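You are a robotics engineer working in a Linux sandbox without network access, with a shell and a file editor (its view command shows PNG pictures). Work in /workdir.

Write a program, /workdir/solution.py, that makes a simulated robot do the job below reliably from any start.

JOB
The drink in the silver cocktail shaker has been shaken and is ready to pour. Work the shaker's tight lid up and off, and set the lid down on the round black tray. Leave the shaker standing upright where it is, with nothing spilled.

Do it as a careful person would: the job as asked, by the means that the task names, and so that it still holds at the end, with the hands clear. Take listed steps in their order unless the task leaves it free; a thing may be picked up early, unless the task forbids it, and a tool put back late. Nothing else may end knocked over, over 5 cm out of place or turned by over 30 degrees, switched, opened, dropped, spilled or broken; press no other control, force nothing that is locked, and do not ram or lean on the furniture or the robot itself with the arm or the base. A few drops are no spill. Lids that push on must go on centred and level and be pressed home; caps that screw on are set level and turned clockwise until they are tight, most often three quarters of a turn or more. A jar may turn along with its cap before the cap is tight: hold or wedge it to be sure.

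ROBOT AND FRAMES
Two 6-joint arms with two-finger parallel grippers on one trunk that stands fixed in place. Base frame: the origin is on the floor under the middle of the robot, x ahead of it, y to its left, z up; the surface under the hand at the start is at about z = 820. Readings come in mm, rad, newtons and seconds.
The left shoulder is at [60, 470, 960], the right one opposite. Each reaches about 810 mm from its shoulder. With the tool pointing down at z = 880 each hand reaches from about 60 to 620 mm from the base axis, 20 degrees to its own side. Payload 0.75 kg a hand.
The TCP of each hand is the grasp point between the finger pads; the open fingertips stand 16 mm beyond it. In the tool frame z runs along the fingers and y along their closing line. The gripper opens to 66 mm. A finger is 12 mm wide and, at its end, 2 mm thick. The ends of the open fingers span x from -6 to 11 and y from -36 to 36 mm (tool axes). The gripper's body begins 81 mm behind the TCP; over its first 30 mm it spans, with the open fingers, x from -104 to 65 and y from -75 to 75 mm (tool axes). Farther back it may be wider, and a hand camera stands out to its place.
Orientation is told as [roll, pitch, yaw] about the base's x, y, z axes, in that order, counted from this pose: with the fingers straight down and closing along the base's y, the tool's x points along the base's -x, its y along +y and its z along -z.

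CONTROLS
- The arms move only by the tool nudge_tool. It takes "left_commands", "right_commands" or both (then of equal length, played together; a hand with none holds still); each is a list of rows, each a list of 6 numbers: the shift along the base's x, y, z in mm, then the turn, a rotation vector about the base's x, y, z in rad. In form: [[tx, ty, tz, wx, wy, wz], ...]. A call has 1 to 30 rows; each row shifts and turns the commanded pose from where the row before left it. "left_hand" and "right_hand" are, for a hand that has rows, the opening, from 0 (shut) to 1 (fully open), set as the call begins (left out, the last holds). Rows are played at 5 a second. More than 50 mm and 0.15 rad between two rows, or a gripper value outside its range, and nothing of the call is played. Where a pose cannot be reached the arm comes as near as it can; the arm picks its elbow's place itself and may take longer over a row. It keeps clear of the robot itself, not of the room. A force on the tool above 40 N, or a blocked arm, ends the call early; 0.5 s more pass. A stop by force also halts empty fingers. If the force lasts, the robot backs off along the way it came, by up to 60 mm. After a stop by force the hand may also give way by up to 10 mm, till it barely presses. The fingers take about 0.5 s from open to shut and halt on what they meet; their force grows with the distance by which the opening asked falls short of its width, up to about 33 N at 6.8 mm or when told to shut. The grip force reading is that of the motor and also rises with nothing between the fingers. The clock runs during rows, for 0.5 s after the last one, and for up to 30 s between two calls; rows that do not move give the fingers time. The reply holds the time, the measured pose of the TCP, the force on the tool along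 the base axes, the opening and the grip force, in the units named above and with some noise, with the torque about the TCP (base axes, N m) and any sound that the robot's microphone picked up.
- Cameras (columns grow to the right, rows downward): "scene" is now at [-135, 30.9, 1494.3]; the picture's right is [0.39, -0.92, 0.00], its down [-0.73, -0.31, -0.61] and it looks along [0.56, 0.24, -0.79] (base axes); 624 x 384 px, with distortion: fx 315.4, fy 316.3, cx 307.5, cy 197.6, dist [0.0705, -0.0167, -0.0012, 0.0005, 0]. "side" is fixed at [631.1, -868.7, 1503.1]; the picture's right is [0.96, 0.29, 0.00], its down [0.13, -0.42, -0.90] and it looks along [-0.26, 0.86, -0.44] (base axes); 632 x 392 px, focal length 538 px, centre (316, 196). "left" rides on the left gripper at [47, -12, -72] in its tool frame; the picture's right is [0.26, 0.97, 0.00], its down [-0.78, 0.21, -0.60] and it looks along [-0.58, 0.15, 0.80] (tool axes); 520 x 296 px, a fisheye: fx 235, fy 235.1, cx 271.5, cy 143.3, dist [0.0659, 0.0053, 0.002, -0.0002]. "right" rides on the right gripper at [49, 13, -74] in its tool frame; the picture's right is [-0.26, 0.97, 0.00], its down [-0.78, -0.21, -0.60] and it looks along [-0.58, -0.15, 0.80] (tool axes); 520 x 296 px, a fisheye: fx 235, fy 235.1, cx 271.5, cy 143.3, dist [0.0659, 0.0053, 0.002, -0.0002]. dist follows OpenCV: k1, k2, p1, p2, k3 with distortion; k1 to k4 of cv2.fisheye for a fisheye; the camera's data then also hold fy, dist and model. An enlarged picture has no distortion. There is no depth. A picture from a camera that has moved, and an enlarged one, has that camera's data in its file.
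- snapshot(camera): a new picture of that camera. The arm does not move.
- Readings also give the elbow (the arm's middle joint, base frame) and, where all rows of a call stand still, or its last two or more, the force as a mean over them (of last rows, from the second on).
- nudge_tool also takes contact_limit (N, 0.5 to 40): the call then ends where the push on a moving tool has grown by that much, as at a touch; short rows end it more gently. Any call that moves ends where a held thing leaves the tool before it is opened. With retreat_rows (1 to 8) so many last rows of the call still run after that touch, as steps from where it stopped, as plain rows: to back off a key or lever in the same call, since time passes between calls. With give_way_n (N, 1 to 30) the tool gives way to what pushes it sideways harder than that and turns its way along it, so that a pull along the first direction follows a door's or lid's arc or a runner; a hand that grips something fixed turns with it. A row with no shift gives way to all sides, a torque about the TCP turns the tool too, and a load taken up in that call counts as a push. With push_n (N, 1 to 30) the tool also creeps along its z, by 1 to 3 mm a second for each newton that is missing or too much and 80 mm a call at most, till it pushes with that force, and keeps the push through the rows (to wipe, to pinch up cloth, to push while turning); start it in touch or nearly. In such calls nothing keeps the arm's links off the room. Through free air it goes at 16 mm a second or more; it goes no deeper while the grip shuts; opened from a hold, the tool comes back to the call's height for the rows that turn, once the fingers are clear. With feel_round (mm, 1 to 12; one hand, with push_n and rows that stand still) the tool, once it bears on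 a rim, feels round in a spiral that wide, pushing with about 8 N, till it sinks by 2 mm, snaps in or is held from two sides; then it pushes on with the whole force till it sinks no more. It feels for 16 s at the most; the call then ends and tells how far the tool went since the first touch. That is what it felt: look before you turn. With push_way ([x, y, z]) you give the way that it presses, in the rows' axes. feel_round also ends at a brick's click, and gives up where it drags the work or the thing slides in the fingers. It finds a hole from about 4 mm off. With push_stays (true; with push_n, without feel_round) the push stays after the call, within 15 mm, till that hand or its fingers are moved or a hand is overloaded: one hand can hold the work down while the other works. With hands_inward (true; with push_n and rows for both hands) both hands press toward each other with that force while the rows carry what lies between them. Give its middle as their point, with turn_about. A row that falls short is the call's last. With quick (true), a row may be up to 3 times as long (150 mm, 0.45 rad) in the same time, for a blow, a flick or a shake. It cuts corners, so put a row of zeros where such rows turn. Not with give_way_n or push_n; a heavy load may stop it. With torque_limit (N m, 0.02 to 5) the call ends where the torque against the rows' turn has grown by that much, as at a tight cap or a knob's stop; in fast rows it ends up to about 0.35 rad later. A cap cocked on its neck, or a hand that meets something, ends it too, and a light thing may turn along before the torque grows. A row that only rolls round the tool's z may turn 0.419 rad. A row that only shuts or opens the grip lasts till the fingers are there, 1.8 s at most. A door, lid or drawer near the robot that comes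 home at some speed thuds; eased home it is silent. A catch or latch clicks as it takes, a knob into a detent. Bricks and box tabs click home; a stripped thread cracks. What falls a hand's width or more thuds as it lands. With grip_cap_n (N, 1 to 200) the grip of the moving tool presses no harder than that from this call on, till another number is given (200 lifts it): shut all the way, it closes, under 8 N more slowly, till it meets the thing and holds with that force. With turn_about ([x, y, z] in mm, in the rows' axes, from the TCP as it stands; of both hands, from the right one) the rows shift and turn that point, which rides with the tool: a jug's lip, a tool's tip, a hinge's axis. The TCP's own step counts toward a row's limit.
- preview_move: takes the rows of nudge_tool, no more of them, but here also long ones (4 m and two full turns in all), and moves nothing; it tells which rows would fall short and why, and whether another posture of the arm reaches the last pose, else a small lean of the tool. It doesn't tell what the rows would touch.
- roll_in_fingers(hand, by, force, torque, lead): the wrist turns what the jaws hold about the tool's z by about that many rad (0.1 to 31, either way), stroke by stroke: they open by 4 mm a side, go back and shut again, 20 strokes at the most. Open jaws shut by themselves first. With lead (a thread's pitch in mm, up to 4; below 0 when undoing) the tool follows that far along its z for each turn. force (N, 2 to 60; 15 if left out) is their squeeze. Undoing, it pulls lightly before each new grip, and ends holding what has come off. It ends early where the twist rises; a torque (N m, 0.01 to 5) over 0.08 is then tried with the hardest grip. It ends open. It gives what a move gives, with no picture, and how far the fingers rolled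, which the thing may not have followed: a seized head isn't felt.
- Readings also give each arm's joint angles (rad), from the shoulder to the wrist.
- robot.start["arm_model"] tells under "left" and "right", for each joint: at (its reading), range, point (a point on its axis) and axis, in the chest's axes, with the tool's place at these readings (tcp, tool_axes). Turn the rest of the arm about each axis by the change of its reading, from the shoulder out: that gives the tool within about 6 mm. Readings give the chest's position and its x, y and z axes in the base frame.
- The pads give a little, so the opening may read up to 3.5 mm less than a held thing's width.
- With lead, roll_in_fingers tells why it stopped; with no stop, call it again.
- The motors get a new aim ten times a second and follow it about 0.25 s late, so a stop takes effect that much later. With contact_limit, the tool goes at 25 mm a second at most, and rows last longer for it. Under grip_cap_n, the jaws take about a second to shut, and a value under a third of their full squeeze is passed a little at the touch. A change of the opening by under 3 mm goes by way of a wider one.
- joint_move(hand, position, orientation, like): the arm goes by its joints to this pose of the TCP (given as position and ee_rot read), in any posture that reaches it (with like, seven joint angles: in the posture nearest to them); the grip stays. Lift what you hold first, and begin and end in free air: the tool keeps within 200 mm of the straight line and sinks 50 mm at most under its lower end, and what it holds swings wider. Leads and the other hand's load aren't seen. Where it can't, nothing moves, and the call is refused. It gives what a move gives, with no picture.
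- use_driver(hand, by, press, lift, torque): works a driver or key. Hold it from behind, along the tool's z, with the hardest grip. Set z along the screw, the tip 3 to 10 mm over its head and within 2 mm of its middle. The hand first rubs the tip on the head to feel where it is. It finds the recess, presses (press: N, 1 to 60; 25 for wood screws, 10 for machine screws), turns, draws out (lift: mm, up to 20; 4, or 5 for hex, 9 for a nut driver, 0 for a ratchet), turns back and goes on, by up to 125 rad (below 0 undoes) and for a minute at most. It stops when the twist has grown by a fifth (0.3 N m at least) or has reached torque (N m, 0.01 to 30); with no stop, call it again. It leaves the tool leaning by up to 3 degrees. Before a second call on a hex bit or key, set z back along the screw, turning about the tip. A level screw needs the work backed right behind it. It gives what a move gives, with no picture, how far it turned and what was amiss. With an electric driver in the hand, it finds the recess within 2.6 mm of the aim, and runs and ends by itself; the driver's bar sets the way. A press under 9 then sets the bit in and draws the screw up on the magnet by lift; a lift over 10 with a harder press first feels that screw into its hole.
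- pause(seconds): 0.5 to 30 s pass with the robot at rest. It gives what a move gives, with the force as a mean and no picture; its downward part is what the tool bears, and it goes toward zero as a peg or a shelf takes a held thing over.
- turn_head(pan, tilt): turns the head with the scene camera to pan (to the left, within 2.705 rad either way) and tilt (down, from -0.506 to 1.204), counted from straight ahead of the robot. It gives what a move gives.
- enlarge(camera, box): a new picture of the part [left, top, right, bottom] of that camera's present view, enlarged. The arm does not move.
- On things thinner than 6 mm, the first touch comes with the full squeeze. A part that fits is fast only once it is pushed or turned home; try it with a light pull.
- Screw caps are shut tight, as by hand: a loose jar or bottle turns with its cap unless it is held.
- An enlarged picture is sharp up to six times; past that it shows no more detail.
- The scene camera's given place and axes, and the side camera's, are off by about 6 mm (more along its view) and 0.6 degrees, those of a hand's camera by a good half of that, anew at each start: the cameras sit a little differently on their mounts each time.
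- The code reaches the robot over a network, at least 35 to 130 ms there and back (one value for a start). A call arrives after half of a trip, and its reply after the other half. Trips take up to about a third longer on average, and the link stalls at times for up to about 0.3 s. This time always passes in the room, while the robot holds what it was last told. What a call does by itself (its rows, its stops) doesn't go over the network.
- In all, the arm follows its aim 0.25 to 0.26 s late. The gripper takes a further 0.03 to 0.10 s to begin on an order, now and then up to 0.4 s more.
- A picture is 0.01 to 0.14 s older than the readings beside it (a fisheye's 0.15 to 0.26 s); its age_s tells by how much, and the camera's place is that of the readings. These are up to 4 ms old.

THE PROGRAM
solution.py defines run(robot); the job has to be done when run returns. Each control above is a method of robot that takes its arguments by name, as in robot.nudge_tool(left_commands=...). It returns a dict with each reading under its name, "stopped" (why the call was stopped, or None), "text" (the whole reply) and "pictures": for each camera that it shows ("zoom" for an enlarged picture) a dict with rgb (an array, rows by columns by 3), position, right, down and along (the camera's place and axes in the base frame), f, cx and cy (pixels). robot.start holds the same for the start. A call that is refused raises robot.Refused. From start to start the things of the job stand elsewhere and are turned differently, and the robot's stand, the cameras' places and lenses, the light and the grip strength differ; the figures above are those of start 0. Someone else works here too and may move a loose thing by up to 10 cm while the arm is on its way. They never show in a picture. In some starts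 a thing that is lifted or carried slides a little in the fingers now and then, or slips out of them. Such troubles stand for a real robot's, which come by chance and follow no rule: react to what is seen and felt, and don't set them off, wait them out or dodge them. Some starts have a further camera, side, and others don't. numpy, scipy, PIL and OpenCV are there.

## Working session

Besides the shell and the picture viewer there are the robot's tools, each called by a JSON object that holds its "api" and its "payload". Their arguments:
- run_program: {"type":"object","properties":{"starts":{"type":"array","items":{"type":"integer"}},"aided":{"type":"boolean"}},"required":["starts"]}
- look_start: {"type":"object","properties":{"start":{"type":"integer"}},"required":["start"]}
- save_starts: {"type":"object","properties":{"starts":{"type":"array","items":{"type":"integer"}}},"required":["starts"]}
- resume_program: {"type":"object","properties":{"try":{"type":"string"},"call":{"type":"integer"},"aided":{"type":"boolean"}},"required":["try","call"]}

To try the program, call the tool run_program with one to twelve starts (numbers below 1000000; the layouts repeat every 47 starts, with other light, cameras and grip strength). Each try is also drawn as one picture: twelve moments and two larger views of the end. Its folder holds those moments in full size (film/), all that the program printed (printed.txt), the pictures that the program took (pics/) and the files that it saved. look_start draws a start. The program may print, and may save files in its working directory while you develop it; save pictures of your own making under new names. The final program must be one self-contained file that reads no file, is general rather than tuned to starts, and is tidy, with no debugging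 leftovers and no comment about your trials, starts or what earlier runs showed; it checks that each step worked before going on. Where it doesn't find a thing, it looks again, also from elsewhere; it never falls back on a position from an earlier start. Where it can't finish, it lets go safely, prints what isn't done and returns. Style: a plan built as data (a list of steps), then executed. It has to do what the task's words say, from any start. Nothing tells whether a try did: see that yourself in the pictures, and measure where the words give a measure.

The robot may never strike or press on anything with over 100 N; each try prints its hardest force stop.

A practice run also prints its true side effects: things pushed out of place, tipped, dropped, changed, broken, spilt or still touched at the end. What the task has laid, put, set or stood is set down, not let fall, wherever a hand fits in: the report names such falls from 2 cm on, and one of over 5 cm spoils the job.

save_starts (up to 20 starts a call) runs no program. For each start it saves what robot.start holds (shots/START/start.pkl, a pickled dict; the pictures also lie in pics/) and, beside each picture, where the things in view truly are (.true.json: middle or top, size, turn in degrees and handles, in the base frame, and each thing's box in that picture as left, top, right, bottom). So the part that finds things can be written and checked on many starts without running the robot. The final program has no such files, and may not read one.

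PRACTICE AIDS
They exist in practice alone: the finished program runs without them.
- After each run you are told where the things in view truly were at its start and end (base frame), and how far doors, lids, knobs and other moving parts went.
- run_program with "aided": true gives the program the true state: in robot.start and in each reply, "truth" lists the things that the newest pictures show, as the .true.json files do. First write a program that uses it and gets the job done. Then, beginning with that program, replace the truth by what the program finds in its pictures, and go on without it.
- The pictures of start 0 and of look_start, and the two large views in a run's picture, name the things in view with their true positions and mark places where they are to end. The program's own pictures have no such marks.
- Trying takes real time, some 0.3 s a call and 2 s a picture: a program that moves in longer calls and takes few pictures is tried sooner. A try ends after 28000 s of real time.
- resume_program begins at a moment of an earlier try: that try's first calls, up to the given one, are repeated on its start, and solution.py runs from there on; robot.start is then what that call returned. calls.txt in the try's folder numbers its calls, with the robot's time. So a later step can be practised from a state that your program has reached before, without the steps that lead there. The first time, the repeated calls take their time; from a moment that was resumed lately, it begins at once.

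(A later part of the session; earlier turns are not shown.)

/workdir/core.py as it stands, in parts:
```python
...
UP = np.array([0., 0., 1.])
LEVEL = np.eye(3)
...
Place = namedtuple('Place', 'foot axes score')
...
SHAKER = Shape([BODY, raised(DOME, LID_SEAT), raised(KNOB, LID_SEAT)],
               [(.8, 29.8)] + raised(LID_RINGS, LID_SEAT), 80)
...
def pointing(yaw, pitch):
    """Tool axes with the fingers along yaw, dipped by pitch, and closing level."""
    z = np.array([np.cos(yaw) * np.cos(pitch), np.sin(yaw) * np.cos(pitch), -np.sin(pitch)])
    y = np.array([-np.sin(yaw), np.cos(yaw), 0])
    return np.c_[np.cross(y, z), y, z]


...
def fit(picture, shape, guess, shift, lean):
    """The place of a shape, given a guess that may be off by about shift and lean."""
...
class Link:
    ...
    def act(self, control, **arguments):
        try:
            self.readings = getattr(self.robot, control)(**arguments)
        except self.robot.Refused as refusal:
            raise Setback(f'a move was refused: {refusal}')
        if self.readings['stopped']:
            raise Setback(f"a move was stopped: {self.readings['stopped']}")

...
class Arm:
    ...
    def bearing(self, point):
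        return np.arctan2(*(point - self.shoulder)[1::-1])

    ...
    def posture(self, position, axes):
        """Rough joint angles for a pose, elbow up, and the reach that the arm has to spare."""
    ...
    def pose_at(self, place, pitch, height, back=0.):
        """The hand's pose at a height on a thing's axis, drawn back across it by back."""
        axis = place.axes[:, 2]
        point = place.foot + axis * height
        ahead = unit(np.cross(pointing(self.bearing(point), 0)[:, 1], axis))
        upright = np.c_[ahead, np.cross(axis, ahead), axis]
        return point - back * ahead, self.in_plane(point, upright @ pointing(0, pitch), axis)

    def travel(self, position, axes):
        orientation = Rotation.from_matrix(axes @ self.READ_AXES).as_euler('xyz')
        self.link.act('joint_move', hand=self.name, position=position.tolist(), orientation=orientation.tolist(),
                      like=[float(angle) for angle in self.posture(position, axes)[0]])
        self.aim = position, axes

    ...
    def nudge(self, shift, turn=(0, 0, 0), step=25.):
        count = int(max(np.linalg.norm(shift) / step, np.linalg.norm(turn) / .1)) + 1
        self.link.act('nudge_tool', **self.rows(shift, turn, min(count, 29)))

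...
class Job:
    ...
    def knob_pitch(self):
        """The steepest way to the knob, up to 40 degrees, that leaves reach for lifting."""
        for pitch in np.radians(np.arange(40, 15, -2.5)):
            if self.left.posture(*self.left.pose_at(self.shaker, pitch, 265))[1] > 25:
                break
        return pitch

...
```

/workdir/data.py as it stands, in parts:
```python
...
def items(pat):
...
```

View /workdir/pics/f.png

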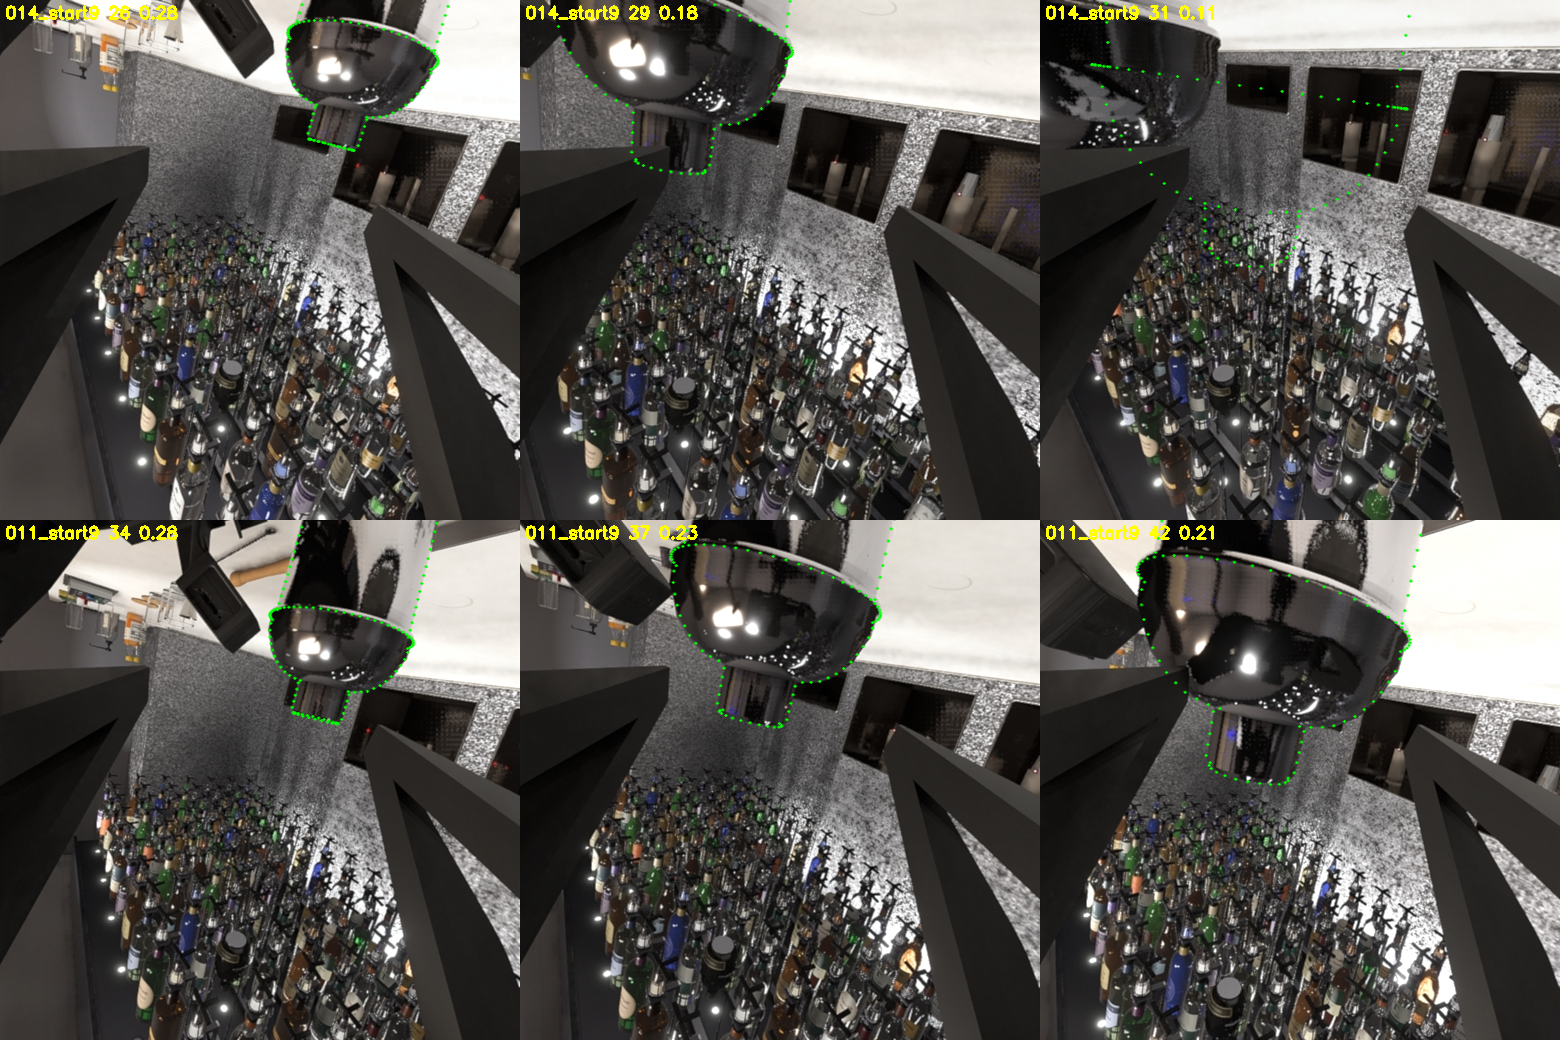

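```bash
cd /workdir && cat > t7.py <<'EOF'
import pickle,numpy as np,glob,sys
np.set_printoptions(precision=1,suppress=True,linewidth=220)
hand=sys.argv[1]
for d in sorted(sum([glob.glob(a) for a in sys.argv[2:]],[])):
    L=pickle.load(open(d+'/log.pkl','rb')); sh=np.array([60,470 if hand=='left' else -470])
    print(d)
    for l in L['looks']:
        if l['hand']!=hand: continue
        f=[f for f in L['fits'] if f['n']==l['n']]
        if not f: continue
        f=max(f,key=lambda f:f['place'][2]); t=None; r=None
        for _,_,x in L['log'][:l['n']]:
            if 'left_position' in x: r=x
            for y in x.get('truth',[]) or []:
                if y['name']==('shaker lid' if hand=='left' else 'cocktail shaker'): t=y
        foot,axes,sc=f['place']; shape=f['shape']
        h=(28.5 if shape[2]==25 else 184.5) if hand=='left' else 40
        a=foot+axes[:,2]*h; T=np.array(t['centre'])-([0,0,0] if hand=='left' else [0,0,43])
        u=(T[:2]-sh); u/=np.linalg.norm(u); F=np.array([[u[0],u[1],0],[-u[1],u[0],0],[0,0,1]])
        print('  ',l['n'],round(sc,2),'app-true',F@(a-T),'hand',F@(l['p']-T),'tilt',np.degrees(F@axes[:,2])[:2],'q',np.degrees(r[hand+'_joint angles'])[[0,1,3,4,5,6]],'F',F@r[hand+'_force'])
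EOF
python t7.py left 'runs/014_*' 'runs/011_*'
```

```text
runs/011_start0
   28 0.19 app-true [-0.4  5.2 -0.3] hand [-131.2   -7.6   43.6] tilt [0.3 1.9] q [ 58.6 -13.  120.   -0.6  23.4   0.7] F [ 0.2 -0.2  6.2]
   31 0.18 app-true [-3.1  7.2  3.7] hand [-69.2   6.6  33. ] tilt [0.8 1.9] q [ 55.6  -0.8 108.6   7.4  23.3  -7.2] F [-12.   -1.3  -3.7]
   33 0.15 app-true [-2.6  7.6  3.9] hand [-41.    7.6  32.9] tilt [-0.1  1.8] q [ 55.6   4.2 102.5   6.9  24.3  -5.8] F [-13.5  -0.4  -3.8]
runs/011_start4
   30 0.22 app-true [  2.6  11.8 -12.3] hand [-139.2   -6.7   38.4] tilt [1.6 3.7] q [ 53.4 -15.3 120.6   0.4  30.4  -0.4] F [ 1.7 -0.4  7. ]
   35 0.15 app-true [ 1.3  8.8 -3.6] hand [-64.8  14.6  23.3] tilt [0.4 4.6] q [ 48.8  -0.2 106.9   9.7  30.7  -8.6] F [4.7 1.7 5. ]
   40 0.14 app-true [ 0.6  7.8 -2.9] hand [-36.1  11.   23.2] tilt [1.6 3.9] q [ 48.9   4.7 101.5  12.7  30.4 -10.8] F [7.5 0.7 5.7]
runs/011_start9
   34 0.19 app-true [ 7.8 54.2 -0.6] hand [-128.2   15.8   30.6] tilt [-1.2  0.7] q [ 48.7  19.3  93.5 -79.2  -7.8  76. ] F [-13.4   0.6   2.8]
   37 0.13 app-true [14.6 46.1  5.2] hand [-62.1  56.   27.1] tilt [-1.4  1. ] q [  45.5   32.2   74.3 -106.3   -9.   104.3] F [-14.6  -3.2   5.4]
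   42 0.03 app-true [12.6 44.  14.4] hand [-23.  47.  25.] tilt [-1.2  0.8] q [  46.9   40.7   59.2 -143.1  -12.   142. ] F [10.2  3.4 -1.3]
runs/014_start1
   25 0.23 app-true [ 7.9 -4.7 -8.4] hand [-137.8    0.8   38.6] tilt [-0.6 -3.4] q [ 45.9 -16.8 124.5  -0.7  22.7   0.7] F [0.3 0.  6.5]
   28 0.25 app-true [ 5.3 -7.8 -4. ] hand [-73.6  -8.6  26.4] tilt [ 0.4 -3.8] q [ 46.8  -4.  113.8  -0.1  20.8  -4.1] F [-9.5  0.4 -5.6]
   30 0.24 app-true [ 5.8 -6.7 -5.1] hand [-36.7  -9.2  31.4] tilt [ 0.3 -4.1] q [ 46.8   2.2 105.7   0.1  22.3  -5. ] F [-12.9   0.5  -3.9]
   35 0.2 app-true [ 7.1 -6.2 -4.2] hand [ 5.1 -8.4 20.3] tilt [ 3.2 -3.4] q [46.7 10.4 96.9 -0.8 23.1 -4.6] F [-15.6   1.5  -3.1]
   37 0.22 app-true [ 6.1 -6.8 -3.9] hand [ 5.6 -9.2 20.8] tilt [ 3.6 -4.6] q [46.7 10.5 96.8  0.3 23.2 -6.1] F [-11.3  -1.1  -0.7]
   44 0.27 app-true [ 6.6 -4.2 -4.1] hand [ 8.2 -8.5 26.1] tilt [ 1.6 -4.9] q [46.7 10.2 88.8 -0.2 33.7 -5.3] F [ 1.3  0.4 -9.6]
   48 0.27 app-true [11.2 -6.2 -2.6] hand [ 5.2 -8.6 29.9] tilt [-1.3 -0.8] q [ 16.8   5.3 123.2   2.    2.1  -2.4] F [ 1.1 -0.1  5.5]
runs/014_start2
   30 0.26 app-true [4.8 4.9 3.3] hand [-146.7    1.8   45.7] tilt [-1.5  4.3] q [ 51.5 -30.4 133.7   0.   27.   -0.1] F [-1.4  1.   6. ]
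   33 0.25 app-true [1.9 4.2 6.6] hand [-77.    6.7  36.4] tilt [-1.1  4.1] q [ 50.9 -15.7 124.2   0.2  21.4   5.3] F [-5.3  0.9 -7.1]
   35 0.22 app-true [3.3 1.2 5.4] hand [-40.9   6.1  42.4] tilt [-1.   4.7] q [ 51.   -9.6 117.6   0.3  21.1   4.8] F [-11.5   0.5  -3.6]
   38 0.24 app-true [4.4 0.4 3.8] hand [ 2.   2.4 30.2] tilt [-1.6  4. ] q [ 51.4  -1.1 110.6   0.6  19.5   5.7] F [-13.5  -0.3  -3.1]
   40 0.27 app-true [1.9 0.3 3.7] hand [ 1.9  1.4 30.3] tilt [-1.6  4.3] q [ 51.6  -1.  110.4  -0.3  19.7   6.5] F [-5.6  1.5  1.6]
   47 0.3 app-true [ 2.4 -2.3  3.7] hand [ 3.5 -1.  30.6] tilt [-0.6  4.4] q [ 51.7  -1.6 102.3  -0.3  30.3   6.8] F [ 1.4  0.6 -9.7]
   51 0.25 app-true [1.2 7.6 4.5] hand [ 2.5  5.9 31.2] tilt [-0.6 -0.4] q [ 10.1  17.7 105.1   1.8   8.   -2. ] F [2.3 0.3 5. ]
runs/014_start3
   27 0.27 app-true [  2.8   7.4 -14.1] hand [-143.7   -7.9   43.7] tilt [1.1 0.4] q [52.1  7.9 99.8  0.4 15.3 -0.6] F [ 1.7 -0.3  7.1]
   30 0.24 app-true [ 0.3  7.3 -6.4] hand [-77.4   5.   20.5] tilt [1.  0.4] q [50.8 21.7 83.3  0.5 19.9 -0.2] F [-16.3  -0.4  -4.7]
   32 0.25 app-true [ 0.6  7.  -6.1] hand [-43.    5.7  29. ] tilt [2.  0.8] q [50.8 27.7 72.7 -0.2 22.8  0.8] F [-21.2  -1.1  -3.8]
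   35 0.2 app-true [ 1.9  6.6 -5.5] hand [-1.3  7.  18.2] tilt [ 2.1 -0.1] q [50.6 38.4 55.8  0.3 30.5  1. ] F [-27.3  -1.2  -5.1]
   37 0.16 app-true [ 1.   5.3 -4.6] hand [-0.1  5.2 18.7] tilt [ 2.8 -0.5] q [50.7 38.7 54.9  0.  31.3  1.3] F [-27.3  -0.4   0. ]
runs/014_start5
   29 0.22 app-true [  7.8 -15.5  -1.3] hand [-148.8   -8.    47.9] tilt [-0.1 -6.8] q [ 56.4  -6.7 112.6   0.   24.5   0. ] F [0.6 0.2 5.5]
   32 0.23 app-true [  5.9 -12.3   3.3] hand [-74.6 -18.3  34. ] tilt [-0.1 -6.5] q [57.3  7.8 97.2  0.3 26.3 -9.2] F [-11.8   0.   -5.2]
   34 0.23 app-true [ 7.  -8.5  2. ] hand [-34.6 -16.3  35.6] tilt [-0.5 -6.8] q [56.9 14.8 87.7  0.2 27.7 -9.1] F [-16.   -0.4  -4.7]
   42 0.22 app-true [ 7.7 -7.7  1.3] hand [  6.  -11.6  21.4] tilt [ 0.5 -7.4] q [56.3 23.1 77.8  0.2 29.4 -9.6] F [-13.2   0.5  -5.7]
   44 0.23 app-true [ 6.7 -7.2  1.5] hand [  5.8 -11.   22.4] tilt [ 1.2 -7.3] q [56.4 23.1 77.6 -0.1 29.5 -9.4] F [-2.1  1.   0.7]
   51 0.26 app-true [ 8.7 -6.3  1.7] hand [ 6.9 -9.8 22.6] tilt [ 2.  -7.7] q [56.5 23.1 69.  -0.2 39.1 -9.4] F [-7.5  0.5 -8.3]
   55 0.23 app-true [ 4.2 -7.6  2.5] hand [ 3.5 -9.4 24.3] tilt [ 3.2 -1.1] q [ 24.   12.1 115.8   0.4   4.1  -1.3] F [ 7.6 -1.6  1.2]
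runs/014_start6
   28 0.26 app-true [ 3.9  2.4 -9.5] hand [-146.7   -2.    45. ] tilt [ 1.1 -1.7] q [ 45.5 -25.9 130.8  -1.2  25.5   1.5] F [0.7 0.4 7.4]
   31 0.23 app-true [ 2.2  0.9 -4.2] hand [-75.4   0.6  26.5] tilt [ 1.4 -1.4] q [ 44.7 -10.4 119.8   0.3  23.   -2.4] F [-4.  -0.1 -7.6]
   33 0.23 app-true [ 2.6  1.5 -3.9] hand [-40.8   0.3  32. ] tilt [ 1.2 -1.5] q [ 44.8  -4.7 113.2  -0.3  22.7  -1.7] F [-12.1   1.4  -3.2]
   40 0.2 app-true [ 1.8  1.  -3.5] hand [-0.1  0.9 16.6] tilt [ 1.1 -2.2] q [ 44.6   4.  105.4   0.6  22.8  -2.8] F [-1.1  1.1 -7.5]
   42 0.18 app-true [ 9.  -0.4 -2.4] hand [ 1.2 -0.8 18.7] tilt [ 4.7 -2.9] q [ 45.    3.9 105.2  -1.2  22.9  -0.5] F [2.7 0.7 0.4]
   49 0.23 app-true [ 3.5  2.9 -3.7] hand [ 1.3  0.4 18.6] tilt [-0.3 -2.4] q [44.5  2.3 98.3  0.6 32.2 -2.8] F [ 0.4  0.8 -8.8]
   53 0.22 app-true [ 9.9  0.4 -0.3] hand [ 1.7 -3.  19.7] tilt [ 3.5 -1.8] q [  5.2  -5.  136.1  -1.5   0.3   1.3] F [1.6 0.1 7.7]
runs/014_start9
   26 0.28 app-true [ -0.9  55.5 -31.9] hand [-139.6    4.    29.8] tilt [3.4 0.7] q [52.2 17.3 98.2 -1.4 -6.4  1. ] F [-14.5   0.8   0.2]
   29 0.14 app-true [  5.4  86.1 -22.4] hand [-76.8  48.6   6.9] tilt [-3.1 -7. ] q [48.3 30.2 80.9 -4.5 -0.7  5. ] F [-16.7  -0.2   0. ]
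   31 0.07 app-true [16.8 86.8 -9.1] hand [-38.1  77.8  -0.2] tilt [-6.8 -8.6] q [46.2 39.  70.7  0.1 -5.  -6.7] F [-18.2  -3.7   2.2]
```

```bash
cd /workdir && python t7.py right 'runs/014_*'
```

```text
runs/014_start1
   10 0.21 app-true [ -0.3 -10.8 -17. ] hand [-146.7   -3.3   26.8] tilt [2.1 0.1] q [ 54.9  21.4 122.7   0.  -27.8  -0.3] F [-12.    0.3   5.4]
   13 0.19 app-true [  1.3 -10.9 -10.5] hand [-89.2  -9.3  -7.4] tilt [1.6 0.3] q [ 54.3  33.1 108.5  -0.2 -24.5   0.1] F [-13.5   0.6   3.3]
   15 0.19 app-true [  2.8 -10.5  -9.8] hand [-53.6 -10.1 -14.9] tilt [1.5 0.2] q [ 54.2  38.6  99.3  -0.8 -21.1   0.5] F [-16.4  -0.1   5.3]
   19 0.18 app-true [ 10.3 -14.2 -10.3] hand [-27.2 -10.8 -18.8] tilt [ 2.1 -0. ] q [ 54.3  42.6  92.   -0.3 -18.2  -0.1] F [-18.5   0.    5.5]
   22 0.15 app-true [  7.4 -13.9  -8.9] hand [ -6.3 -10.2 -19.9] tilt [ 1.9 -0.6] q [ 54.3  45.7  85.5  -0.7 -14.6   0.5] F [-18.8   0.7   5.3]
runs/014_start2
   10 0.24 app-true [  1.9 -19.1   1.9] hand [-136.6    0.3   34.5] tilt [-2.4 -0.1] q [ 61.8  16.4 129.4  -0.3 -29.5   0.1] F [-12.    2.1   6.2]
   12 0.19 app-true [  5.  -20.7  11.4] hand [-87.4 -16.6   5.4] tilt [-0.3 -0.3] q [ 60.1  28.3 119.4   0.  -35.1   0. ] F [-10.1   1.3   6.3]
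   14 0.2 app-true [  4.9 -17.5   7.8] hand [-50.  -20.4   4.7] tilt [-0.6 -0.7] q [ 59.8  31.9 109.8   0.4 -27.2   0.3] F [-14.3  -1.4   4.4]
   21 0.17 app-true [  3.4 -16.5   5.9] hand [-25.4 -14.6  -3.4] tilt [-0.4 -0.9] q [ 60.2  36.2 103.1  -1.1 -24.7   1.4] F [-8.   4.2  3.3]
   27 0.17 app-true [  2.8 -15.7   5.1] hand [ -9.3 -12.5  -1. ] tilt [-0.3 -1.2] q [ 60.3  38.4  97.9   1.  -21.9  -0.2] F [-14.4  -0.6   4. ]
runs/014_start3
   10 0.25 app-true [  0.  -23.8   8.8] hand [-147.7   -1.6   39.3] tilt [-1.  -2.6] q [ 42.7   9.5 140.7   0.8 -34.7  -0.7] F [1.5 0.3 8.3]
   13 0.22 app-true [  1.6 -22.5   7.6] hand [-91.9 -21.3  10.6] tilt [-3.5 -1.5] q [ 40.2  21.8 129.2   0.  -36.4   2.7] F [-7.   2.2  7. ]
   16 0.23 app-true [ -1.4 -21.5   6.7] hand [-53.9 -20.6  -3.5] tilt [-2.6 -1.6] q [ 40.6  29.4 121.2   0.5 -38.9   1.7] F [-5.9 -0.9  7.6]
   21 0.24 app-true [ -2.3 -19.4   6.6] hand [-31.6 -19.7  -3.5] tilt [-3.1 -1.8] q [ 40.6  31.5 115.9  -0.3 -35.1   2.2] F [-12.3   2.4   5.3]
   24 0.19 app-true [ -2.4 -18.    5.9] hand [-13.1 -17.   -4.4] tilt [-3.2 -2. ] q [ 40.6  33.8 110.4  -0.5 -31.4   2.2] F [-14.    2.6   6.1]
runs/014_start5
   10 0.22 app-true [ -0.7  -2.5 -15.8] hand [-145.     3.4   43.2] tilt [ 2.5 -1.2] q [ 52.4   5.1 146.8   0.3 -36.4  -0.5] F [4.6 1.1 7.5]
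   14 0.21 app-true [  5.  -10.3 -12.2] hand [-94.5  -3.5  -2. ] tilt [0.8 0.4] q [ 51.1  19.4 135.9  -0.8 -37.6   1.8] F [  7.1   0.7 -10. ]
   17 0.19 app-true [  8.9 -11.9  -8.6] hand [-52.  -10.3 -16.7] tilt [1.6 0.2] q [ 50.4  27.5 127.2  -0.8 -39.8   0.2] F [-9.3 -0.7  7.8]
   23 0.2 app-true [  8.1 -11.   -9.8] hand [-24.2  -9.9 -17.5] tilt [1.7 0.5] q [ 50.5  29.8 120.2  -0.1 -33.5  -0.3] F [-13.9  -0.2   5.4]
   26 0.18 app-true [  7.  -11.3  -8.7] hand [ -4.4  -8.3 -19.1] tilt [1.7 0.1] q [ 50.4  32.2 114.7  -0.7 -30.2   0.1] F [-14.9   2.2   4.8]
runs/014_start6
   10 0.24 app-true [ 6.  18.4 17.6] hand [-144.5    5.5   32.5] tilt [-4.9  2.6] q [ 58.3  22.3 118.6  -0.9 -24.4   0.6] F [-13.   -1.9   5.8]
   12 0.17 app-true [ 1.2 21.7 16.6] hand [-83.4  15.3  15.7] tilt [-3.  2.] q [ 59.4  34.3 105.9   0.1 -30.1  -2.9] F [-15.5  -0.3   6.3]
   14 0.18 app-true [ 1.8 21.2 14.7] hand [-53.1  20.6   9.1] tilt [-3.5  1.9] q [ 59.8  38.6  97.3   0.3 -24.5  -3.1] F [-17.8  -0.6   4.6]
   19 0.17 app-true [ 8.4 17.9 13.1] hand [-27.   19.3   3. ] tilt [-3.5  2.3] q [ 59.5  42.8  89.6  -0.5 -20.7  -1.8] F [-19.9  -0.9   4.6]
   25 0.16 app-true [ 6.6 17.6 10. ] hand [-8.2 20.2  3.7] tilt [-3.2  1.3] q [ 59.7  45.8  83.4  -0.4 -17.6  -1.9] F [-21.2  -0.6   5. ]
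runs/014_start9
   10 0.22 app-true [ 1.9 25.5  2.1] hand [-135.8   -1.4   31.5] tilt [-2.3  5.9] q [ 37.   10.4 141.8  -0.2 -36.3   0.3] F [-1.8 -0.9  6.5]
   12 0.19 app-true [ 5.1 27.3  8.2] hand [-91.6  23.    3.1] tilt [-3.6  5.6] q [ 40.1  22.4 133.2   0.3 -42.4  -6.8] F [-8.4 -2.   6.9]
   14 0.23 app-true [ 1.7 24.4  7.1] hand [-49.2  24.2  -0.5] tilt [-2.1  5.6] q [ 40.   27.6 124.1   0.1 -39.8  -6.9] F [-10.2  -0.4   5.3]
   20 0.19 app-true [ 0.7 22.1  5.5] hand [-27.4  22.1  -4.2] tilt [-2.9  5.8] q [ 39.7  29.8 118.6   0.4 -34.9  -6.7] F [-8.  -1.3  6.3]
   23 0.17 app-true [ 1.  20.8  5.7] hand [-9.6 20.7 -1.9] tilt [-2.5  5.5] q [ 39.6  31.6 113.9   0.3 -32.   -6.5] F [-12.8  -1.2   4.7]
```

```bash
cd /workdir && sed -n '/come_near/,/hold_shaker/p' runs/014_start9/log.txt; python - <<'EOF'
import pickle,numpy as np
np.set_printoptions(precision=2,suppress=True,linewidth=220)
L=pickle.load(open('runs/014_start9/log.pkl','rb'))
for i,(n,kw,r) in enumerate(L['log'][:32]):
    if 'left_position' in r: print(i+1,n,r['time_s'],r['left_position'],r['left_ee_rot'],np.degrees(r['left_joint angles']))
    elif i>20: print(i+1,n,r)
for l in L['looks']:
    c=l['pic']; print(l['n'],{k:v for k,v in c.items() if k not in('rgb','mask')}, (c['position']-l['p'])@l['R'], np.array(c['along'])@l['R'])
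EOF
```

```text
===== come_near
[6] joint_move t=11.8
    l c[ 413.9   11.6 1104.2] p[ 414.    14.9 1094.2] F[-7.1 10.9 -2.5] w66.1 g0.0 q[-2.  2.  3.]
[7] joint_move t=13.9
    r c[ 382.3 -225.7  994.2] p[ 383.6 -227.5  993.2] F[1.2 0.1 7.1] w66.1 g0.1 q[  0. -13.  -0.]
[8] enlarge t=None scene
>> fit 0.247 [ 517.8 -123.1  894.5] d [-0.  -0.2  0.3] tilt [ 0.2 -0.7]
===== hold_shaker
1 joint_move 2.2 [392.9, 469.2, 1152.5] [-0.002, -0.74, -0.002] [  0.11 -29.91   0.   110.18   0.11  57.3   -0.11]
2 joint_move 4.0 [392.5, 469.7, 1152.1] [-0.002, -0.741, -0.002] [ -0.11 -30.02   0.   110.41   0.29  57.12  -0.29]
3 turn_head 5.0 [392.2, 469.4, 1152.1] [-0.002, -0.741, 0.0] [ -0.11 -30.02   0.   110.41   0.29  57.12  -0.29]
6 joint_move 11.8 [414.0, 14.9, 1094.2] [-0.011, -1.238, -0.897] [52.08  8.19  0.   99.12 -2.41  2.01  2.58]
7 joint_move 13.9 [412.7, 12.7, 1095.5] [0.011, -1.244, -0.924] [52.43  8.19  0.   99.01 -2.41  1.49  2.18]
9 joint_move 16.8 [413.0, 12.6, 1095.6] [0.018, -1.246, -0.93] [52.43  8.31  0.   98.89 -2.92  1.49  2.58]
11 nudge_tool 20.8 [413.2, 12.4, 1095.6] [0.018, -1.246, -0.93] [52.43  8.31  0.   98.89 -2.92  1.38  2.58]
13 nudge_tool 24.4 [413.4, 12.3, 1095.5] [0.018, -1.246, -0.93] [52.43  8.42  0.   98.89 -2.92  1.38  2.58]
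16 nudge_tool 30.0 [413.6, 12.2, 1095.2] [0.017, -1.247, -0.932] [52.31  8.42  0.   98.78 -2.92  1.38  2.58]
17 nudge_tool 30.9 [413.6, 12.2, 1095.1] [0.017, -1.247, -0.932] [52.31  8.42  0.   98.78 -2.92  1.38  2.58]
18 nudge_tool 32.3 [413.6, 12.1, 1095.1] [0.017, -1.247, -0.932] [52.31  8.42  0.   98.78 -2.92  1.38  2.58]
19 nudge_tool 33.3 [413.7, 12.1, 1095.0] [0.017, -1.247, -0.932] [52.31  8.42  0.   98.78 -2.92  1.38  2.58]
21 nudge_tool 37.0 [413.8, 12.0, 1094.9] [0.017, -1.247, -0.932] [52.31  8.48  0.   98.78 -2.98  1.32  2.58]
22 nudge_tool 38.2 [413.8, 11.9, 1094.8] [0.017, -1.247, -0.932] [52.31  8.48  0.   98.78 -2.98  1.32  2.58]
23 enlarge {'stopped': None, 'text': '1.37 times; it has an f, cx and cy of its own', '1.37 times; it has an f, cx and cy of its own': '', 'truth': [{'name': 'cocktail shaker', 'centre': [513.0, -123.0, 903.0], 'size': [83.0, 81.0, 165.0], 'yaw': 110.0, 'tilt': 0, 'foot_top_z': [820.0, 985.0]}, {'name': 'round tray', 'centre': [532.0, 278.0, 832.0], 'size': [350.0, 350.0, 24.0], 'yaw': 176.0, 'tilt': 0, 'foot_top_z': [820.0, 844.0]}, {'name': 'cocktail cherry', 'centre': [629.0, -184.0, 833.0], 'size': [21.0, 20.0, 19.0], 'yaw': -40.0, 'tilt': 0, 'foot_top_z': [824.0, 843.0]}, {'name': 'shaker lid', 'centre': [513.0, -123.0, 1005.0], 'size': [90.0, 90.0, 57.0], 'yaw': 110.0, 'tilt': 0, 'foot_top_z': [976.0, 1033.0]}, {'name': 'shot glass', 'centre': [635.0, -57.0, 850.0], 'size': [50.0, 49.0, 60.0], 'yaw': -90.0, 'tilt': 0, 'foot_top_z': [820.0, 880.0]}, {'name': 'cocktail cherry', 'centre': [661.0, -150.0, 833.0], 'size': [21.0, 20.0, 19.0], 'yaw': -90.0, 'tilt': 0, 'foot_top_z': [824.0, 843.0]}, {'name': 'garnish dish', 'centre': [645.0, -220.0, 835.0], 'size': [200.0, 90.0, 30.0], 'yaw': -88.0, 'tilt': 0, 'foot_top_z': [820.0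, 850.0]}, {'name': 'cocktail cherry', 'centre': [629.0, -252.0, 833.0], 'size': [21.0, 20.0, 19.0], 'yaw': 60.0, 'tilt': 0, 'foot_top_z': [824.0, 843.0]}, {'name': 'cocktail cherry', 'centre': [661.0, -218.0, 833.0], 'size': [21.0, 20.0, 19.0], 'yaw': 10.0, 'tilt': 0, 'foot_top_z': [824.0, 843.0]}, {'name': 'shot glass', 'centre': [635.0, 23.0, 850.0], 'size': [50.0, 49.0, 60.0], 'yaw': -90.0, 'tilt': 0, 'foot_top_z': [820.0, 880.0]}, {'name': 'cocktail cherry', 'centre': [661.0, -286.0, 833.0], 'size': [21.0, 20.0, 19.0], 'yaw': 110.0, 'tilt': 0, 'foot_top_z': [824.0, 843.0]}, {'name': 'muddler', 'centre': [665.0, -520.0, 834.0], 'size': [205.0, 28.0, 28.0], 'yaw': -93.0, 'tilt': 0, 'foot_top_z': [820.0, 848.0], 'handles': [[667.0, -479.0, 832.0]]}, {'name': 'right glass cupboard door', 'centre': [381.0, -144.0, 439.0], 'handles': [[334.0, 34.0, 655.0]], 'moves': 'turns', 'axis': [0.0, 0.0, 1.0], 'pivot': [372.0, -368.0, 438.0], 'now': 0.0, 'shut_open': [0.0, 108.0]}]}
24 nudge_tool 41.4 [413.8, 11.9, 1094.6] [0.017, -1.247, -0.932] [52.31  8.48  0.   98.78 -2.98  1.32  2.58]
25 joint_move 42.4 [431.3, -8.7, 1034.8] [0.016, -1.239, -0.93] [52.2  17.3   0.   98.2  -1.38 -6.42  0.97]
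26 enlarge {'stopped': None, 'text': '1.37 times; it has an f, cx and cy of its own', '1.37 times; it has an f, cx and cy of its own': '', 'truth': [{'name': 'cocktail shaker', 'centre': [513.0, -122.0, 903.0], 'size': [83.0, 81.0, 165.0], 'yaw': 110.0, 'tilt': 0, 'foot_top_z': [820.0, 985.0]}, {'name': 'round tray', 'centre': [532.0, 278.0, 832.0], 'size': [350.0, 350.0, 24.0], 'yaw': 176.0, 'tilt': 0, 'foot_top_z': [820.0, 844.0]}, {'name': 'cocktail cherry', 'centre': [629.0, -184.0, 833.0], 'size': [21.0, 20.0, 19.0], 'yaw': -40.0, 'tilt': 0, 'foot_top_z': [824.0, 843.0]}, {'name': 'shaker lid', 'centre': [513.0, -122.0, 1005.0], 'size': [90.0, 90.0, 57.0], 'yaw': 110.0, 'tilt': 0, 'foot_top_z': [976.0, 1033.0]}, {'name': 'shot glass', 'centre': [635.0, -57.0, 850.0], 'size': [50.0, 49.0, 60.0], 'yaw': -90.0, 'tilt': 0, 'foot_top_z': [820.0, 880.0]}, {'name': 'cocktail cherry', 'centre': [661.0, -150.0, 833.0], 'size': [21.0, 20.0, 19.0], 'yaw': -90.0, 'tilt': 0, 'foot_top_z': [824.0, 843.0]}, {'name': 'garnish dish', 'centre': [645.0, -220.0, 835.0], 'size': [200.0, 90.0, 30.0], 'yaw': -88.0, 'tilt': 0, 'foot_top_z': [820.0, 850.0]}, {'name': 'cocktail cherry', 'centre': [629.0, -252.0, 833.0], 'size': [21.0, 20.0, 19.0], 'yaw': 60.0, 'tilt': 0, 'foot_top_z': [824.0, 843.0]}, {'name': 'cocktail cherry', 'centre': [661.0, -218.0, 833.0], 'size': [21.0, 20.0, 19.0], 'yaw': 10.0, 'tilt': 0, 'foot_top_z': [824.0, 843.0]}, {'name': 'shot glass', 'centre': [635.0, 23.0, 850.0], 'size': [50.0, 49.0, 60.0], 'yaw': -90.0, 'tilt': 0, 'foot_top_z': [820.0, 880.0]}, {'name': 'cocktail cherry', 'centre': [661.0, -286.0, 833.0], 'size': [21.0, 20.0, 19.0], 'yaw': 110.0, 'tilt': 0, 'foot_top_z': [824.0, 843.0]}, {'name': 'muddler', 'centre': [665.0, -520.0, 834.0], 'size': [205.0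, 28.0, 28.0], 'yaw': -93.0, 'tilt': 0, 'foot_top_z': [820.0, 848.0], 'handles': [[667.0, -479.0, 832.0]]}, {'name': 'right glass cupboard door', 'centre': [381.0, -144.0, 439.0], 'handles': [[334.0, 34.0, 655.0]], 'moves': 'turns', 'axis': [0.0, 0.0, 1.0], 'pivot': [372.0, -368.0, 438.0], 'now': 0.0, 'shut_open': [0.0, 108.0]}]}
27 nudge_tool 46.7 [503.3, -31.4, 1011.2] [-0.03, -1.215, -0.815] [48.47 30.19  0.   81.02 -3.78 -0.8   4.41]
28 nudge_tool 47.6 [504.9, -30.5, 1011.9] [-0.026, -1.216, -0.817] [48.3  30.19  0.   80.9  -4.53 -0.69  4.98]
29 enlarge {'stopped': None, 'text': '1.37 times; it has an f, cx and cy of its own', '1.37 times; it has an f, cx and cy of its own': '', 'truth': [{'name': 'cocktail shaker', 'centre': [513.0, -121.0, 903.0], 'size': [83.0, 81.0, 165.0], 'yaw': 110.0, 'tilt': 0, 'foot_top_z': [820.0, 985.0]}, {'name': 'round tray', 'centre': [532.0, 278.0, 832.0], 'size': [350.0, 350.0, 24.0], 'yaw': 176.0, 'tilt': 0, 'foot_top_z': [820.0, 844.0]}, {'name': 'shaker lid', 'centre': [513.0, -121.0, 1005.0], 'size': [90.0, 90.0, 57.0], 'yaw': 110.0, 'tilt': 0, 'foot_top_z': [976.0, 1033.0]}, {'name': 'cocktail cherry', 'centre': [629.0, -184.0, 833.0], 'size': [21.0, 20.0, 19.0], 'yaw': -40.0, 'tilt': 0, 'foot_top_z': [824.0, 843.0]}, {'name': 'shot glass', 'centre': [635.0, -57.0, 850.0], 'size': [50.0, 49.0, 60.0], 'yaw': -90.0, 'tilt': 0, 'foot_top_z': [820.0, 880.0]}, {'name': 'cocktail cherry', 'centre': [661.0, -150.0, 833.0], 'size': [21.0, 20.0, 19.0], 'yaw': -90.0, 'tilt': 0, 'foot_top_z': [824.0, 843.0]}, {'name': 'garnish dish', 'centre': [645.0, -220.0, 835.0], 'size': [200.0, 90.0, 30.0], 'yaw': -88.0, 'tilt': 0, 'foot_top_z': [820.0, 850.0]}, {'name': 'cocktail cherry', 'centre': [629.0, -252.0, 833.0], 'size': [21.0, 20.0, 19.0], 'yaw':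 60.0, 'tilt': 0, 'foot_top_z': [824.0, 843.0]}, {'name': 'cocktail cherry', 'centre': [661.0, -218.0, 833.0], 'size': [21.0, 20.0, 19.0], 'yaw': 10.0, 'tilt': 0, 'foot_top_z': [824.0, 843.0]}, {'name': 'shot glass', 'centre': [635.0, 23.0, 850.0], 'size': [50.0, 49.0, 60.0], 'yaw': -90.0, 'tilt': 0, 'foot_top_z': [820.0, 880.0]}, {'name': 'cocktail cherry', 'centre': [661.0, -286.0, 833.0], 'size': [21.0, 20.0, 19.0], 'yaw': 110.0, 'tilt': 0, 'foot_top_z': [824.0, 843.0]}, {'name': 'muddler', 'centre': [665.0, -520.0, 834.0], 'size': [205.0, 28.0, 28.0], 'yaw': -93.0, 'tilt': 0, 'foot_top_z': [820.0, 848.0], 'handles': [[667.0, -479.0, 832.0]]}, {'name': 'right glass cupboard door', 'centre': [381.0, -144.0, 439.0], 'handles': [[334.0, 34.0, 655.0]], 'moves': 'turns', 'axis': [0.0, 0.0, 1.0], 'pivot': [372.0, -368.0, 438.0], 'now': 0.0, 'shut_open': [0.0, 108.0]}]}
30 nudge_tool 51.9 [551.6, -43.4, 1004.8] [0.412, -1.293, -1.234] [46.18 39.02  0.   70.7   0.11 -4.98 -6.7 ]
31 enlarge {'stopped': None, 'text': '1.37 times; it has an f, cx and cy of its own', '1.37 times; it has an f, cx and cy of its own': '', 'truth': [{'name': 'cocktail shaker', 'centre': [513.0, -121.0, 903.0], 'size': [83.0, 81.0, 165.0], 'yaw': 110.0, 'tilt': 0, 'foot_top_z': [820.0, 985.0]}, {'name': 'round tray', 'centre': [532.0, 278.0, 832.0], 'size': [350.0, 350.0, 24.0], 'yaw': 176.0, 'tilt': 0, 'foot_top_z': [820.0, 844.0]}, {'name': 'shaker lid', 'centre': [513.0, -121.0, 1005.0], 'size': [90.0, 90.0, 57.0], 'yaw': 110.0, 'tilt': 0, 'foot_top_z': [976.0, 1033.0]}, {'name': 'cocktail cherry', 'centre': [629.0, -184.0, 833.0], 'size': [21.0, 20.0, 19.0], 'yaw': -40.0, 'tilt': 0, 'foot_top_z': [824.0, 843.0]}, {'name': 'shot glass', 'centre': [635.0, -57.0, 850.0], 'size': [50.0, 49.0, 60.0], 'yaw':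 -90.0, 'tilt': 0, 'foot_top_z': [820.0, 880.0]}, {'name': 'cocktail cherry', 'centre': [661.0, -150.0, 833.0], 'size': [21.0, 20.0, 19.0], 'yaw': -90.0, 'tilt': 0, 'foot_top_z': [824.0, 843.0]}, {'name': 'garnish dish', 'centre': [645.0, -220.0, 835.0], 'size': [200.0, 90.0, 30.0], 'yaw': -88.0, 'tilt': 0, 'foot_top_z': [820.0, 850.0]}, {'name': 'cocktail cherry', 'centre': [629.0, -252.0, 833.0], 'size': [21.0, 20.0, 19.0], 'yaw': 60.0, 'tilt': 0, 'foot_top_z': [824.0, 843.0]}, {'name': 'cocktail cherry', 'centre': [661.0, -218.0, 833.0], 'size': [21.0, 20.0, 19.0], 'yaw': 10.0, 'tilt': 0, 'foot_top_z': [824.0, 843.0]}, {'name': 'shot glass', 'centre': [635.0, 23.0, 850.0], 'size': [50.0, 49.0, 60.0], 'yaw': -90.0, 'tilt': 0, 'foot_top_z': [820.0, 880.0]}, {'name': 'cocktail cherry', 'centre': [661.0, -286.0, 833.0], 'size': [21.0, 20.0, 19.0], 'yaw': 110.0, 'tilt': 0, 'foot_top_z': [824.0, 843.0]}, {'name': 'muddler', 'centre': [665.0, -520.0, 834.0], 'size': [205.0, 28.0, 28.0], 'yaw': -93.0, 'tilt': 0, 'foot_top_z': [820.0, 848.0], 'handles': [[667.0, -479.0, 832.0]]}, {'name': 'right glass cupboard door', 'centre': [381.0, -144.0, 439.0], 'handles': [[334.0, 34.0, 655.0]], 'moves': 'turns', 'axis': [0.0, 0.0, 1.0], 'pivot': [372.0, -368.0, 438.0], 'now': 0.0, 'shut_open': [0.0, 108.0]}]}
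32 joint_move 56.7 [394.6, 467.5, 1154.1] [-0.007, -0.758, -0.009] [  0.   -29.91   0.   110.41   0.97  56.21  -0.97]
10 {'position': array([ 334.68, -247.98,  881.84]), 'right': array([-0.49,  0.84,  0.23]), 'down': array([-0.03, -0.28,  0.96]), 'along': array([0.87, 0.47, 0.17]), 'f': 321.8, 'cx': 260.9, 'cy': 249.4, 'age_s': 0.229} [ 43.34  11.29 -67.09] [-0.57 -0.15  0.8 ]
12 {'position': array([ 360.41, -209.04,  849.18]), 'right': array([-0.59,  0.8 ,  0.13]), 'down': array([-0.11, -0.24,  0.97]), 'along': array([0.8 , 0.56, 0.23]), 'f': 321.8, 'cx': 260.9, 'cy': 249.4, 'age_s': 0.227} [ 42.84  11.39 -67.29] [-0.57 -0.15  0.8 ]
14 {'position': array([ 393.85, -181.87,  843.78]), 'right': array([-0.6 ,  0.79,  0.13]), 'down': array([-0.12, -0.25,  0.96]), 'along': array([0.79, 0.56, 0.25]), 'f': 321.8, 'cx': 260.9, 'cy': 249.4, 'age_s': 0.218} [ 42.69  11.56 -67.01] [-0.57 -0.15  0.8 ]
20 {'position': array([ 411.11, -170.77,  841.91]), 'right': array([-0.58,  0.8 ,  0.13]), 'down': array([-0.1 , -0.24,  0.97]), 'along': array([0.8 , 0.55, 0.22]), 'f': 321.8, 'cx': 260.9, 'cy': 249.4, 'age_s': 0.221} [ 43.51  11.36 -67.68] [-0.58 -0.15  0.8 ]
23 {'position': array([ 427.12, -157.99,  844.32]), 'right': array([-0.58,  0.8 ,  0.14]), 'down': array([-0.1 , -0.24,  0.97]), 'along': array([0.81, 0.55, 0.22]), 'f': 321.8, 'cx': 260.9, 'cy': 249.4, 'age_s': 0.227} [ 43.28  11.26 -67.69] [-0.58 -0.15  0.8 ]
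26 {'position': array([ 373.89,   45.95, 1016.07]), 'right': array([ 0.71,  0.66, -0.24]), 'down': array([-0.03,  0.37,  0.93]), 'along': array([ 0.7 , -0.66,  0.29]), 'f': 321.8, 'cx': 260.9, 'cy': 249.4, 'age_s': 0.226} [ 43.15 -12.26 -67.97] [-0.58  0.16  0.8 ]
29 {'position': array([443.13,  20.06, 995.51]), 'right': array([ 0.66,  0.71, -0.25]), 'down': array([-0.03,  0.36,  0.93]), 'along': array([ 0.75, -0.61,  0.26]), 'f': 321.8, 'cx': 260.9, 'cy': 249.4, 'age_s': 0.238} [ 42.86 -12.21 -68.22] [-0.58  0.15  0.8 ]
31 {'position': array([492.86,   7.44, 979.49]), 'right': array([ 0.69,  0.71, -0.14]), 'down': array([-0.18,  0.36,  0.92]), 'along': array([ 0.7 , -0.61,  0.37]), 'f': 321.8, 'cx': 260.9, 'cy': 249.4, 'age_s': 0.207} [ 42.82 -12.23 -68.5 ] [-0.58  0.16  0.8 ]
```

```bash
cd /workdir && cat runs/014_start9/calls.txt | cut -c1-150 | sed -n 20,30p; cat > x1.py <<'EOF'


def run(robot):
    job=Job(robot); arm=job.left
    job.shaker=Place(np.array([517.8,-123.1,814.5]),LEVEL,1)
    pitch=job.knob_pitch(); shape=SHAKER._replace(pivot=175)
    arm.travel(*arm.pose_at(job.shaker,pitch,230,140))
    def look():
        fit(arm.look(),shape,job.shaker,25,.05)
    look()
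    job.link.act('pause',seconds=1); look()
    side=pointing(arm.bearing(arm.position),0)[:,1]; ahead=pointing(arm.bearing(arm.position),0)[:,2]
    for d in (15*side,15*side,15*side,-15*side,-15*side,-15*side,-20*UP,30*ahead,30*ahead):
        arm.nudge(d); look()
EOF
cat core.py x1.py dbg.py > solution.py
python - <<'EOF'
import sys; sys.path.insert(0,'/workdir')
import json,numpy as np
from core import *
class A(Arm):
    def __init__(s,name): s.name=name; s.side=1 if name=='left' else -1; s.shoulder=np.array([60.,470.*s.side,960.])
l=A('left')
for n in range(30):
    t=[t for t in json.load(open(f'/workdir/shots/{n}/pics/000_scene.true.json'))['things'] if t['name']=='cocktail shaker'][0]
    pl=Place(np.array([*t['centre'][:2],820]),LEVEL,1)
    for pitch in np.radians(np.arange(40, 15, -2.5)):
        if l.posture(*l.pose_at(pl, pitch, 265))[1] > 25: break
    print(n,t['centre'][:2],round(np.degrees(pitch),1),'dist',round(np.linalg.norm(pl.foot[:2]-l.shoulder[:2])),round(np.linalg.norm(pl.foot[:2]-[60,-470])),'q6',[round(np.degrees(l.posture(*l.pose_at(pl,pitch,h,b))[0][5])) for h,b in((230,140),(215,80),(205,0))])
EOF
```

```text
20 33.4 s enlarge
21 37.0 s nudge_tool
22 38.2 s nudge_tool
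23 38.3 s enlarge
24 41.4 s nudge_tool
25 42.4 s joint_move
26 42.5 s enlarge
27 46.7 s nudge_tool
28 47.6 s nudge_tool
29 47.7 s enlarge
30 51.9 s nudge_tool
0 [358.0, -3.0] 40.0 dist 559 554 q6 [24, 21, 23]
1 [440.0, 78.0] 40.0 dist 546 667 q6 [24, 21, 22]
2 [356.0, 82.0] 40.0 dist 488 626 q6 [27, 21, 20]
3 [490.0, -73.0] 35.0 dist 693 585 q6 [19, 21, 31]
4 [383.0, 34.0] 40.0 dist 543 599 q6 [24, 21, 22]
5 [402.0, -36.0] 40.0 dist 611 553 q6 [24, 23, 28]
6 [422.0, 107.0] 40.0 dist 513 681 q6 [26, 21, 21]
7 [446.0, -65.0] 40.0 dist 660 559 q6 [26, 27, 34]
8 [430.0, 186.0] 40.0 dist 466 753 q6 [29, 22, 19]
9 [512.0, -126.0] 17.5 dist 748 568 q6 [-6, -2, 11]
10 [430.0, -6.0] 40.0 dist 603 593 q6 [24, 23, 27]
11 [506.0, -62.0] 32.5 dist 694 604 q6 [15, 17, 27]
12 [589.0, 47.0] 37.5 dist 677 740 q6 [22, 24, 33]
13 [501.0, -122.0] 17.5 dist 738 562 q6 [-7, -3, 8]
14 [383.0, 58.0] 40.0 dist 524 619 q6 [25, 21, 21]
15 [483.0, -65.0] 37.5 dist 682 586 q6 [23, 25, 34]
16 [505.0, -57.0] 35.0 dist 690 607 q6 [19, 21, 30]
17 [473.0, 106.0] 40.0 dist 551 709 q6 [24, 21, 23]
18 [331.0, -48.0] 40.0 dist 585 502 q6 [24, 22, 25]
19 [502.0, 73.0] 40.0 dist 594 700 q6 [24, 23, 26]
20 [436.0, 136.0] 40.0 dist 503 713 q6 [26, 21, 20]
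21 [470.0, -4.0] 40.0 dist 627 621 q6 [24, 24, 30]
22 [477.0, 37.0] 40.0 dist 601 656 q6 [24, 23, 27]
23 [559.0, -79.0] 17.5 dist 742 634 q6 [-6, -3, 9]
24 [439.0, 26.0] 40.0 dist 584 624 q6 [24, 22, 25]
25 [482.0, 31.0] 40.0 dist 609 655 q6 [24, 23, 28]
26 [409.0, -111.0] 37.5 dist 678 501 q6 [22, 24, 33]
27 [575.0, -29.0] 25.0 dist 717 678 q6 [4, 7, 17]
28 [420.0, 189.0] 40.0 dist 457 751 q6 [30, 22, 19]
29 [426.0, -34.0] 40.0 dist 623 569 q6 [24, 24, 29]
```

{"api": "resume_program", "payload": {"try": "014_start9", "call": 24, "aided": true}}

```text
start 9: the program ran to its end; ended at 69 s after 22 calls; force stops 0; side effects: shaker is still touched; picture: runs/015_start9/film.png
truly, at the start (base frame, mm): cocktail shaker middle [512.0, -126.0, 903.0], turned 106.0 degrees; round tray middle [532.0, 278.0, 832.0], turned 176.0 degrees; shaker lid middle [512.0, -126.0, 1005.0], turned 106.0 degrees; shot glass middle [635.0, 23.0, 850.0], turned -90.0 degrees; shot glass middle [635.0, -57.0, 850.0], turned -90.0 degrees
truly, at the end (base frame, mm): cocktail shaker middle [513.0, -121.0, 903.0], turned 110.0 degrees; round tray middle [532.0, 278.0, 832.0], turned 176.0 degrees; shaker lid middle [513.0, -121.0, 1005.0], turned 110.0 degrees; cocktail cherry middle [629.0, -184.0, 833.0], turned -40.0 degrees; shot glass middle [635.0, -57.0, 850.0], turned -90.0 degrees; cocktail cherry middle [661.0, -150.0, 833.0], turned -90.0 degrees; garnish dish middle [645.0, -220.0, 835.0], turned -88.0 degrees; cocktail cherry middle [629.0, -252.0, 833.0], turned 60.0 degrees; cocktail cherry middle [661.0, -218.0, 833.0], turned 10.0 degrees; shot glass middle [635.0, 23.0, 850.0], turned -90.0 degrees; cocktail cherry middle [661.0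, -286.0, 833.0], turned 110.0 degrees; muddler middle [665.0, -520.0, 834.0], turned -93.0 degrees; right glass cupboard door middle [381.0, -144.0, 439.0], turned to 0.0 degrees (shut 0.0, open 108.0)
truly, parts that move: ice bucket handle turns from 93 (shut) to -93 (open) degrees: 93 at the start, 93 to 93 on the way, 93 at the end; right glass cupboard door turns from 0 (shut) to 108 (open) degrees: 0 at the start, 0 to 0 on the way, 0 at the end
```

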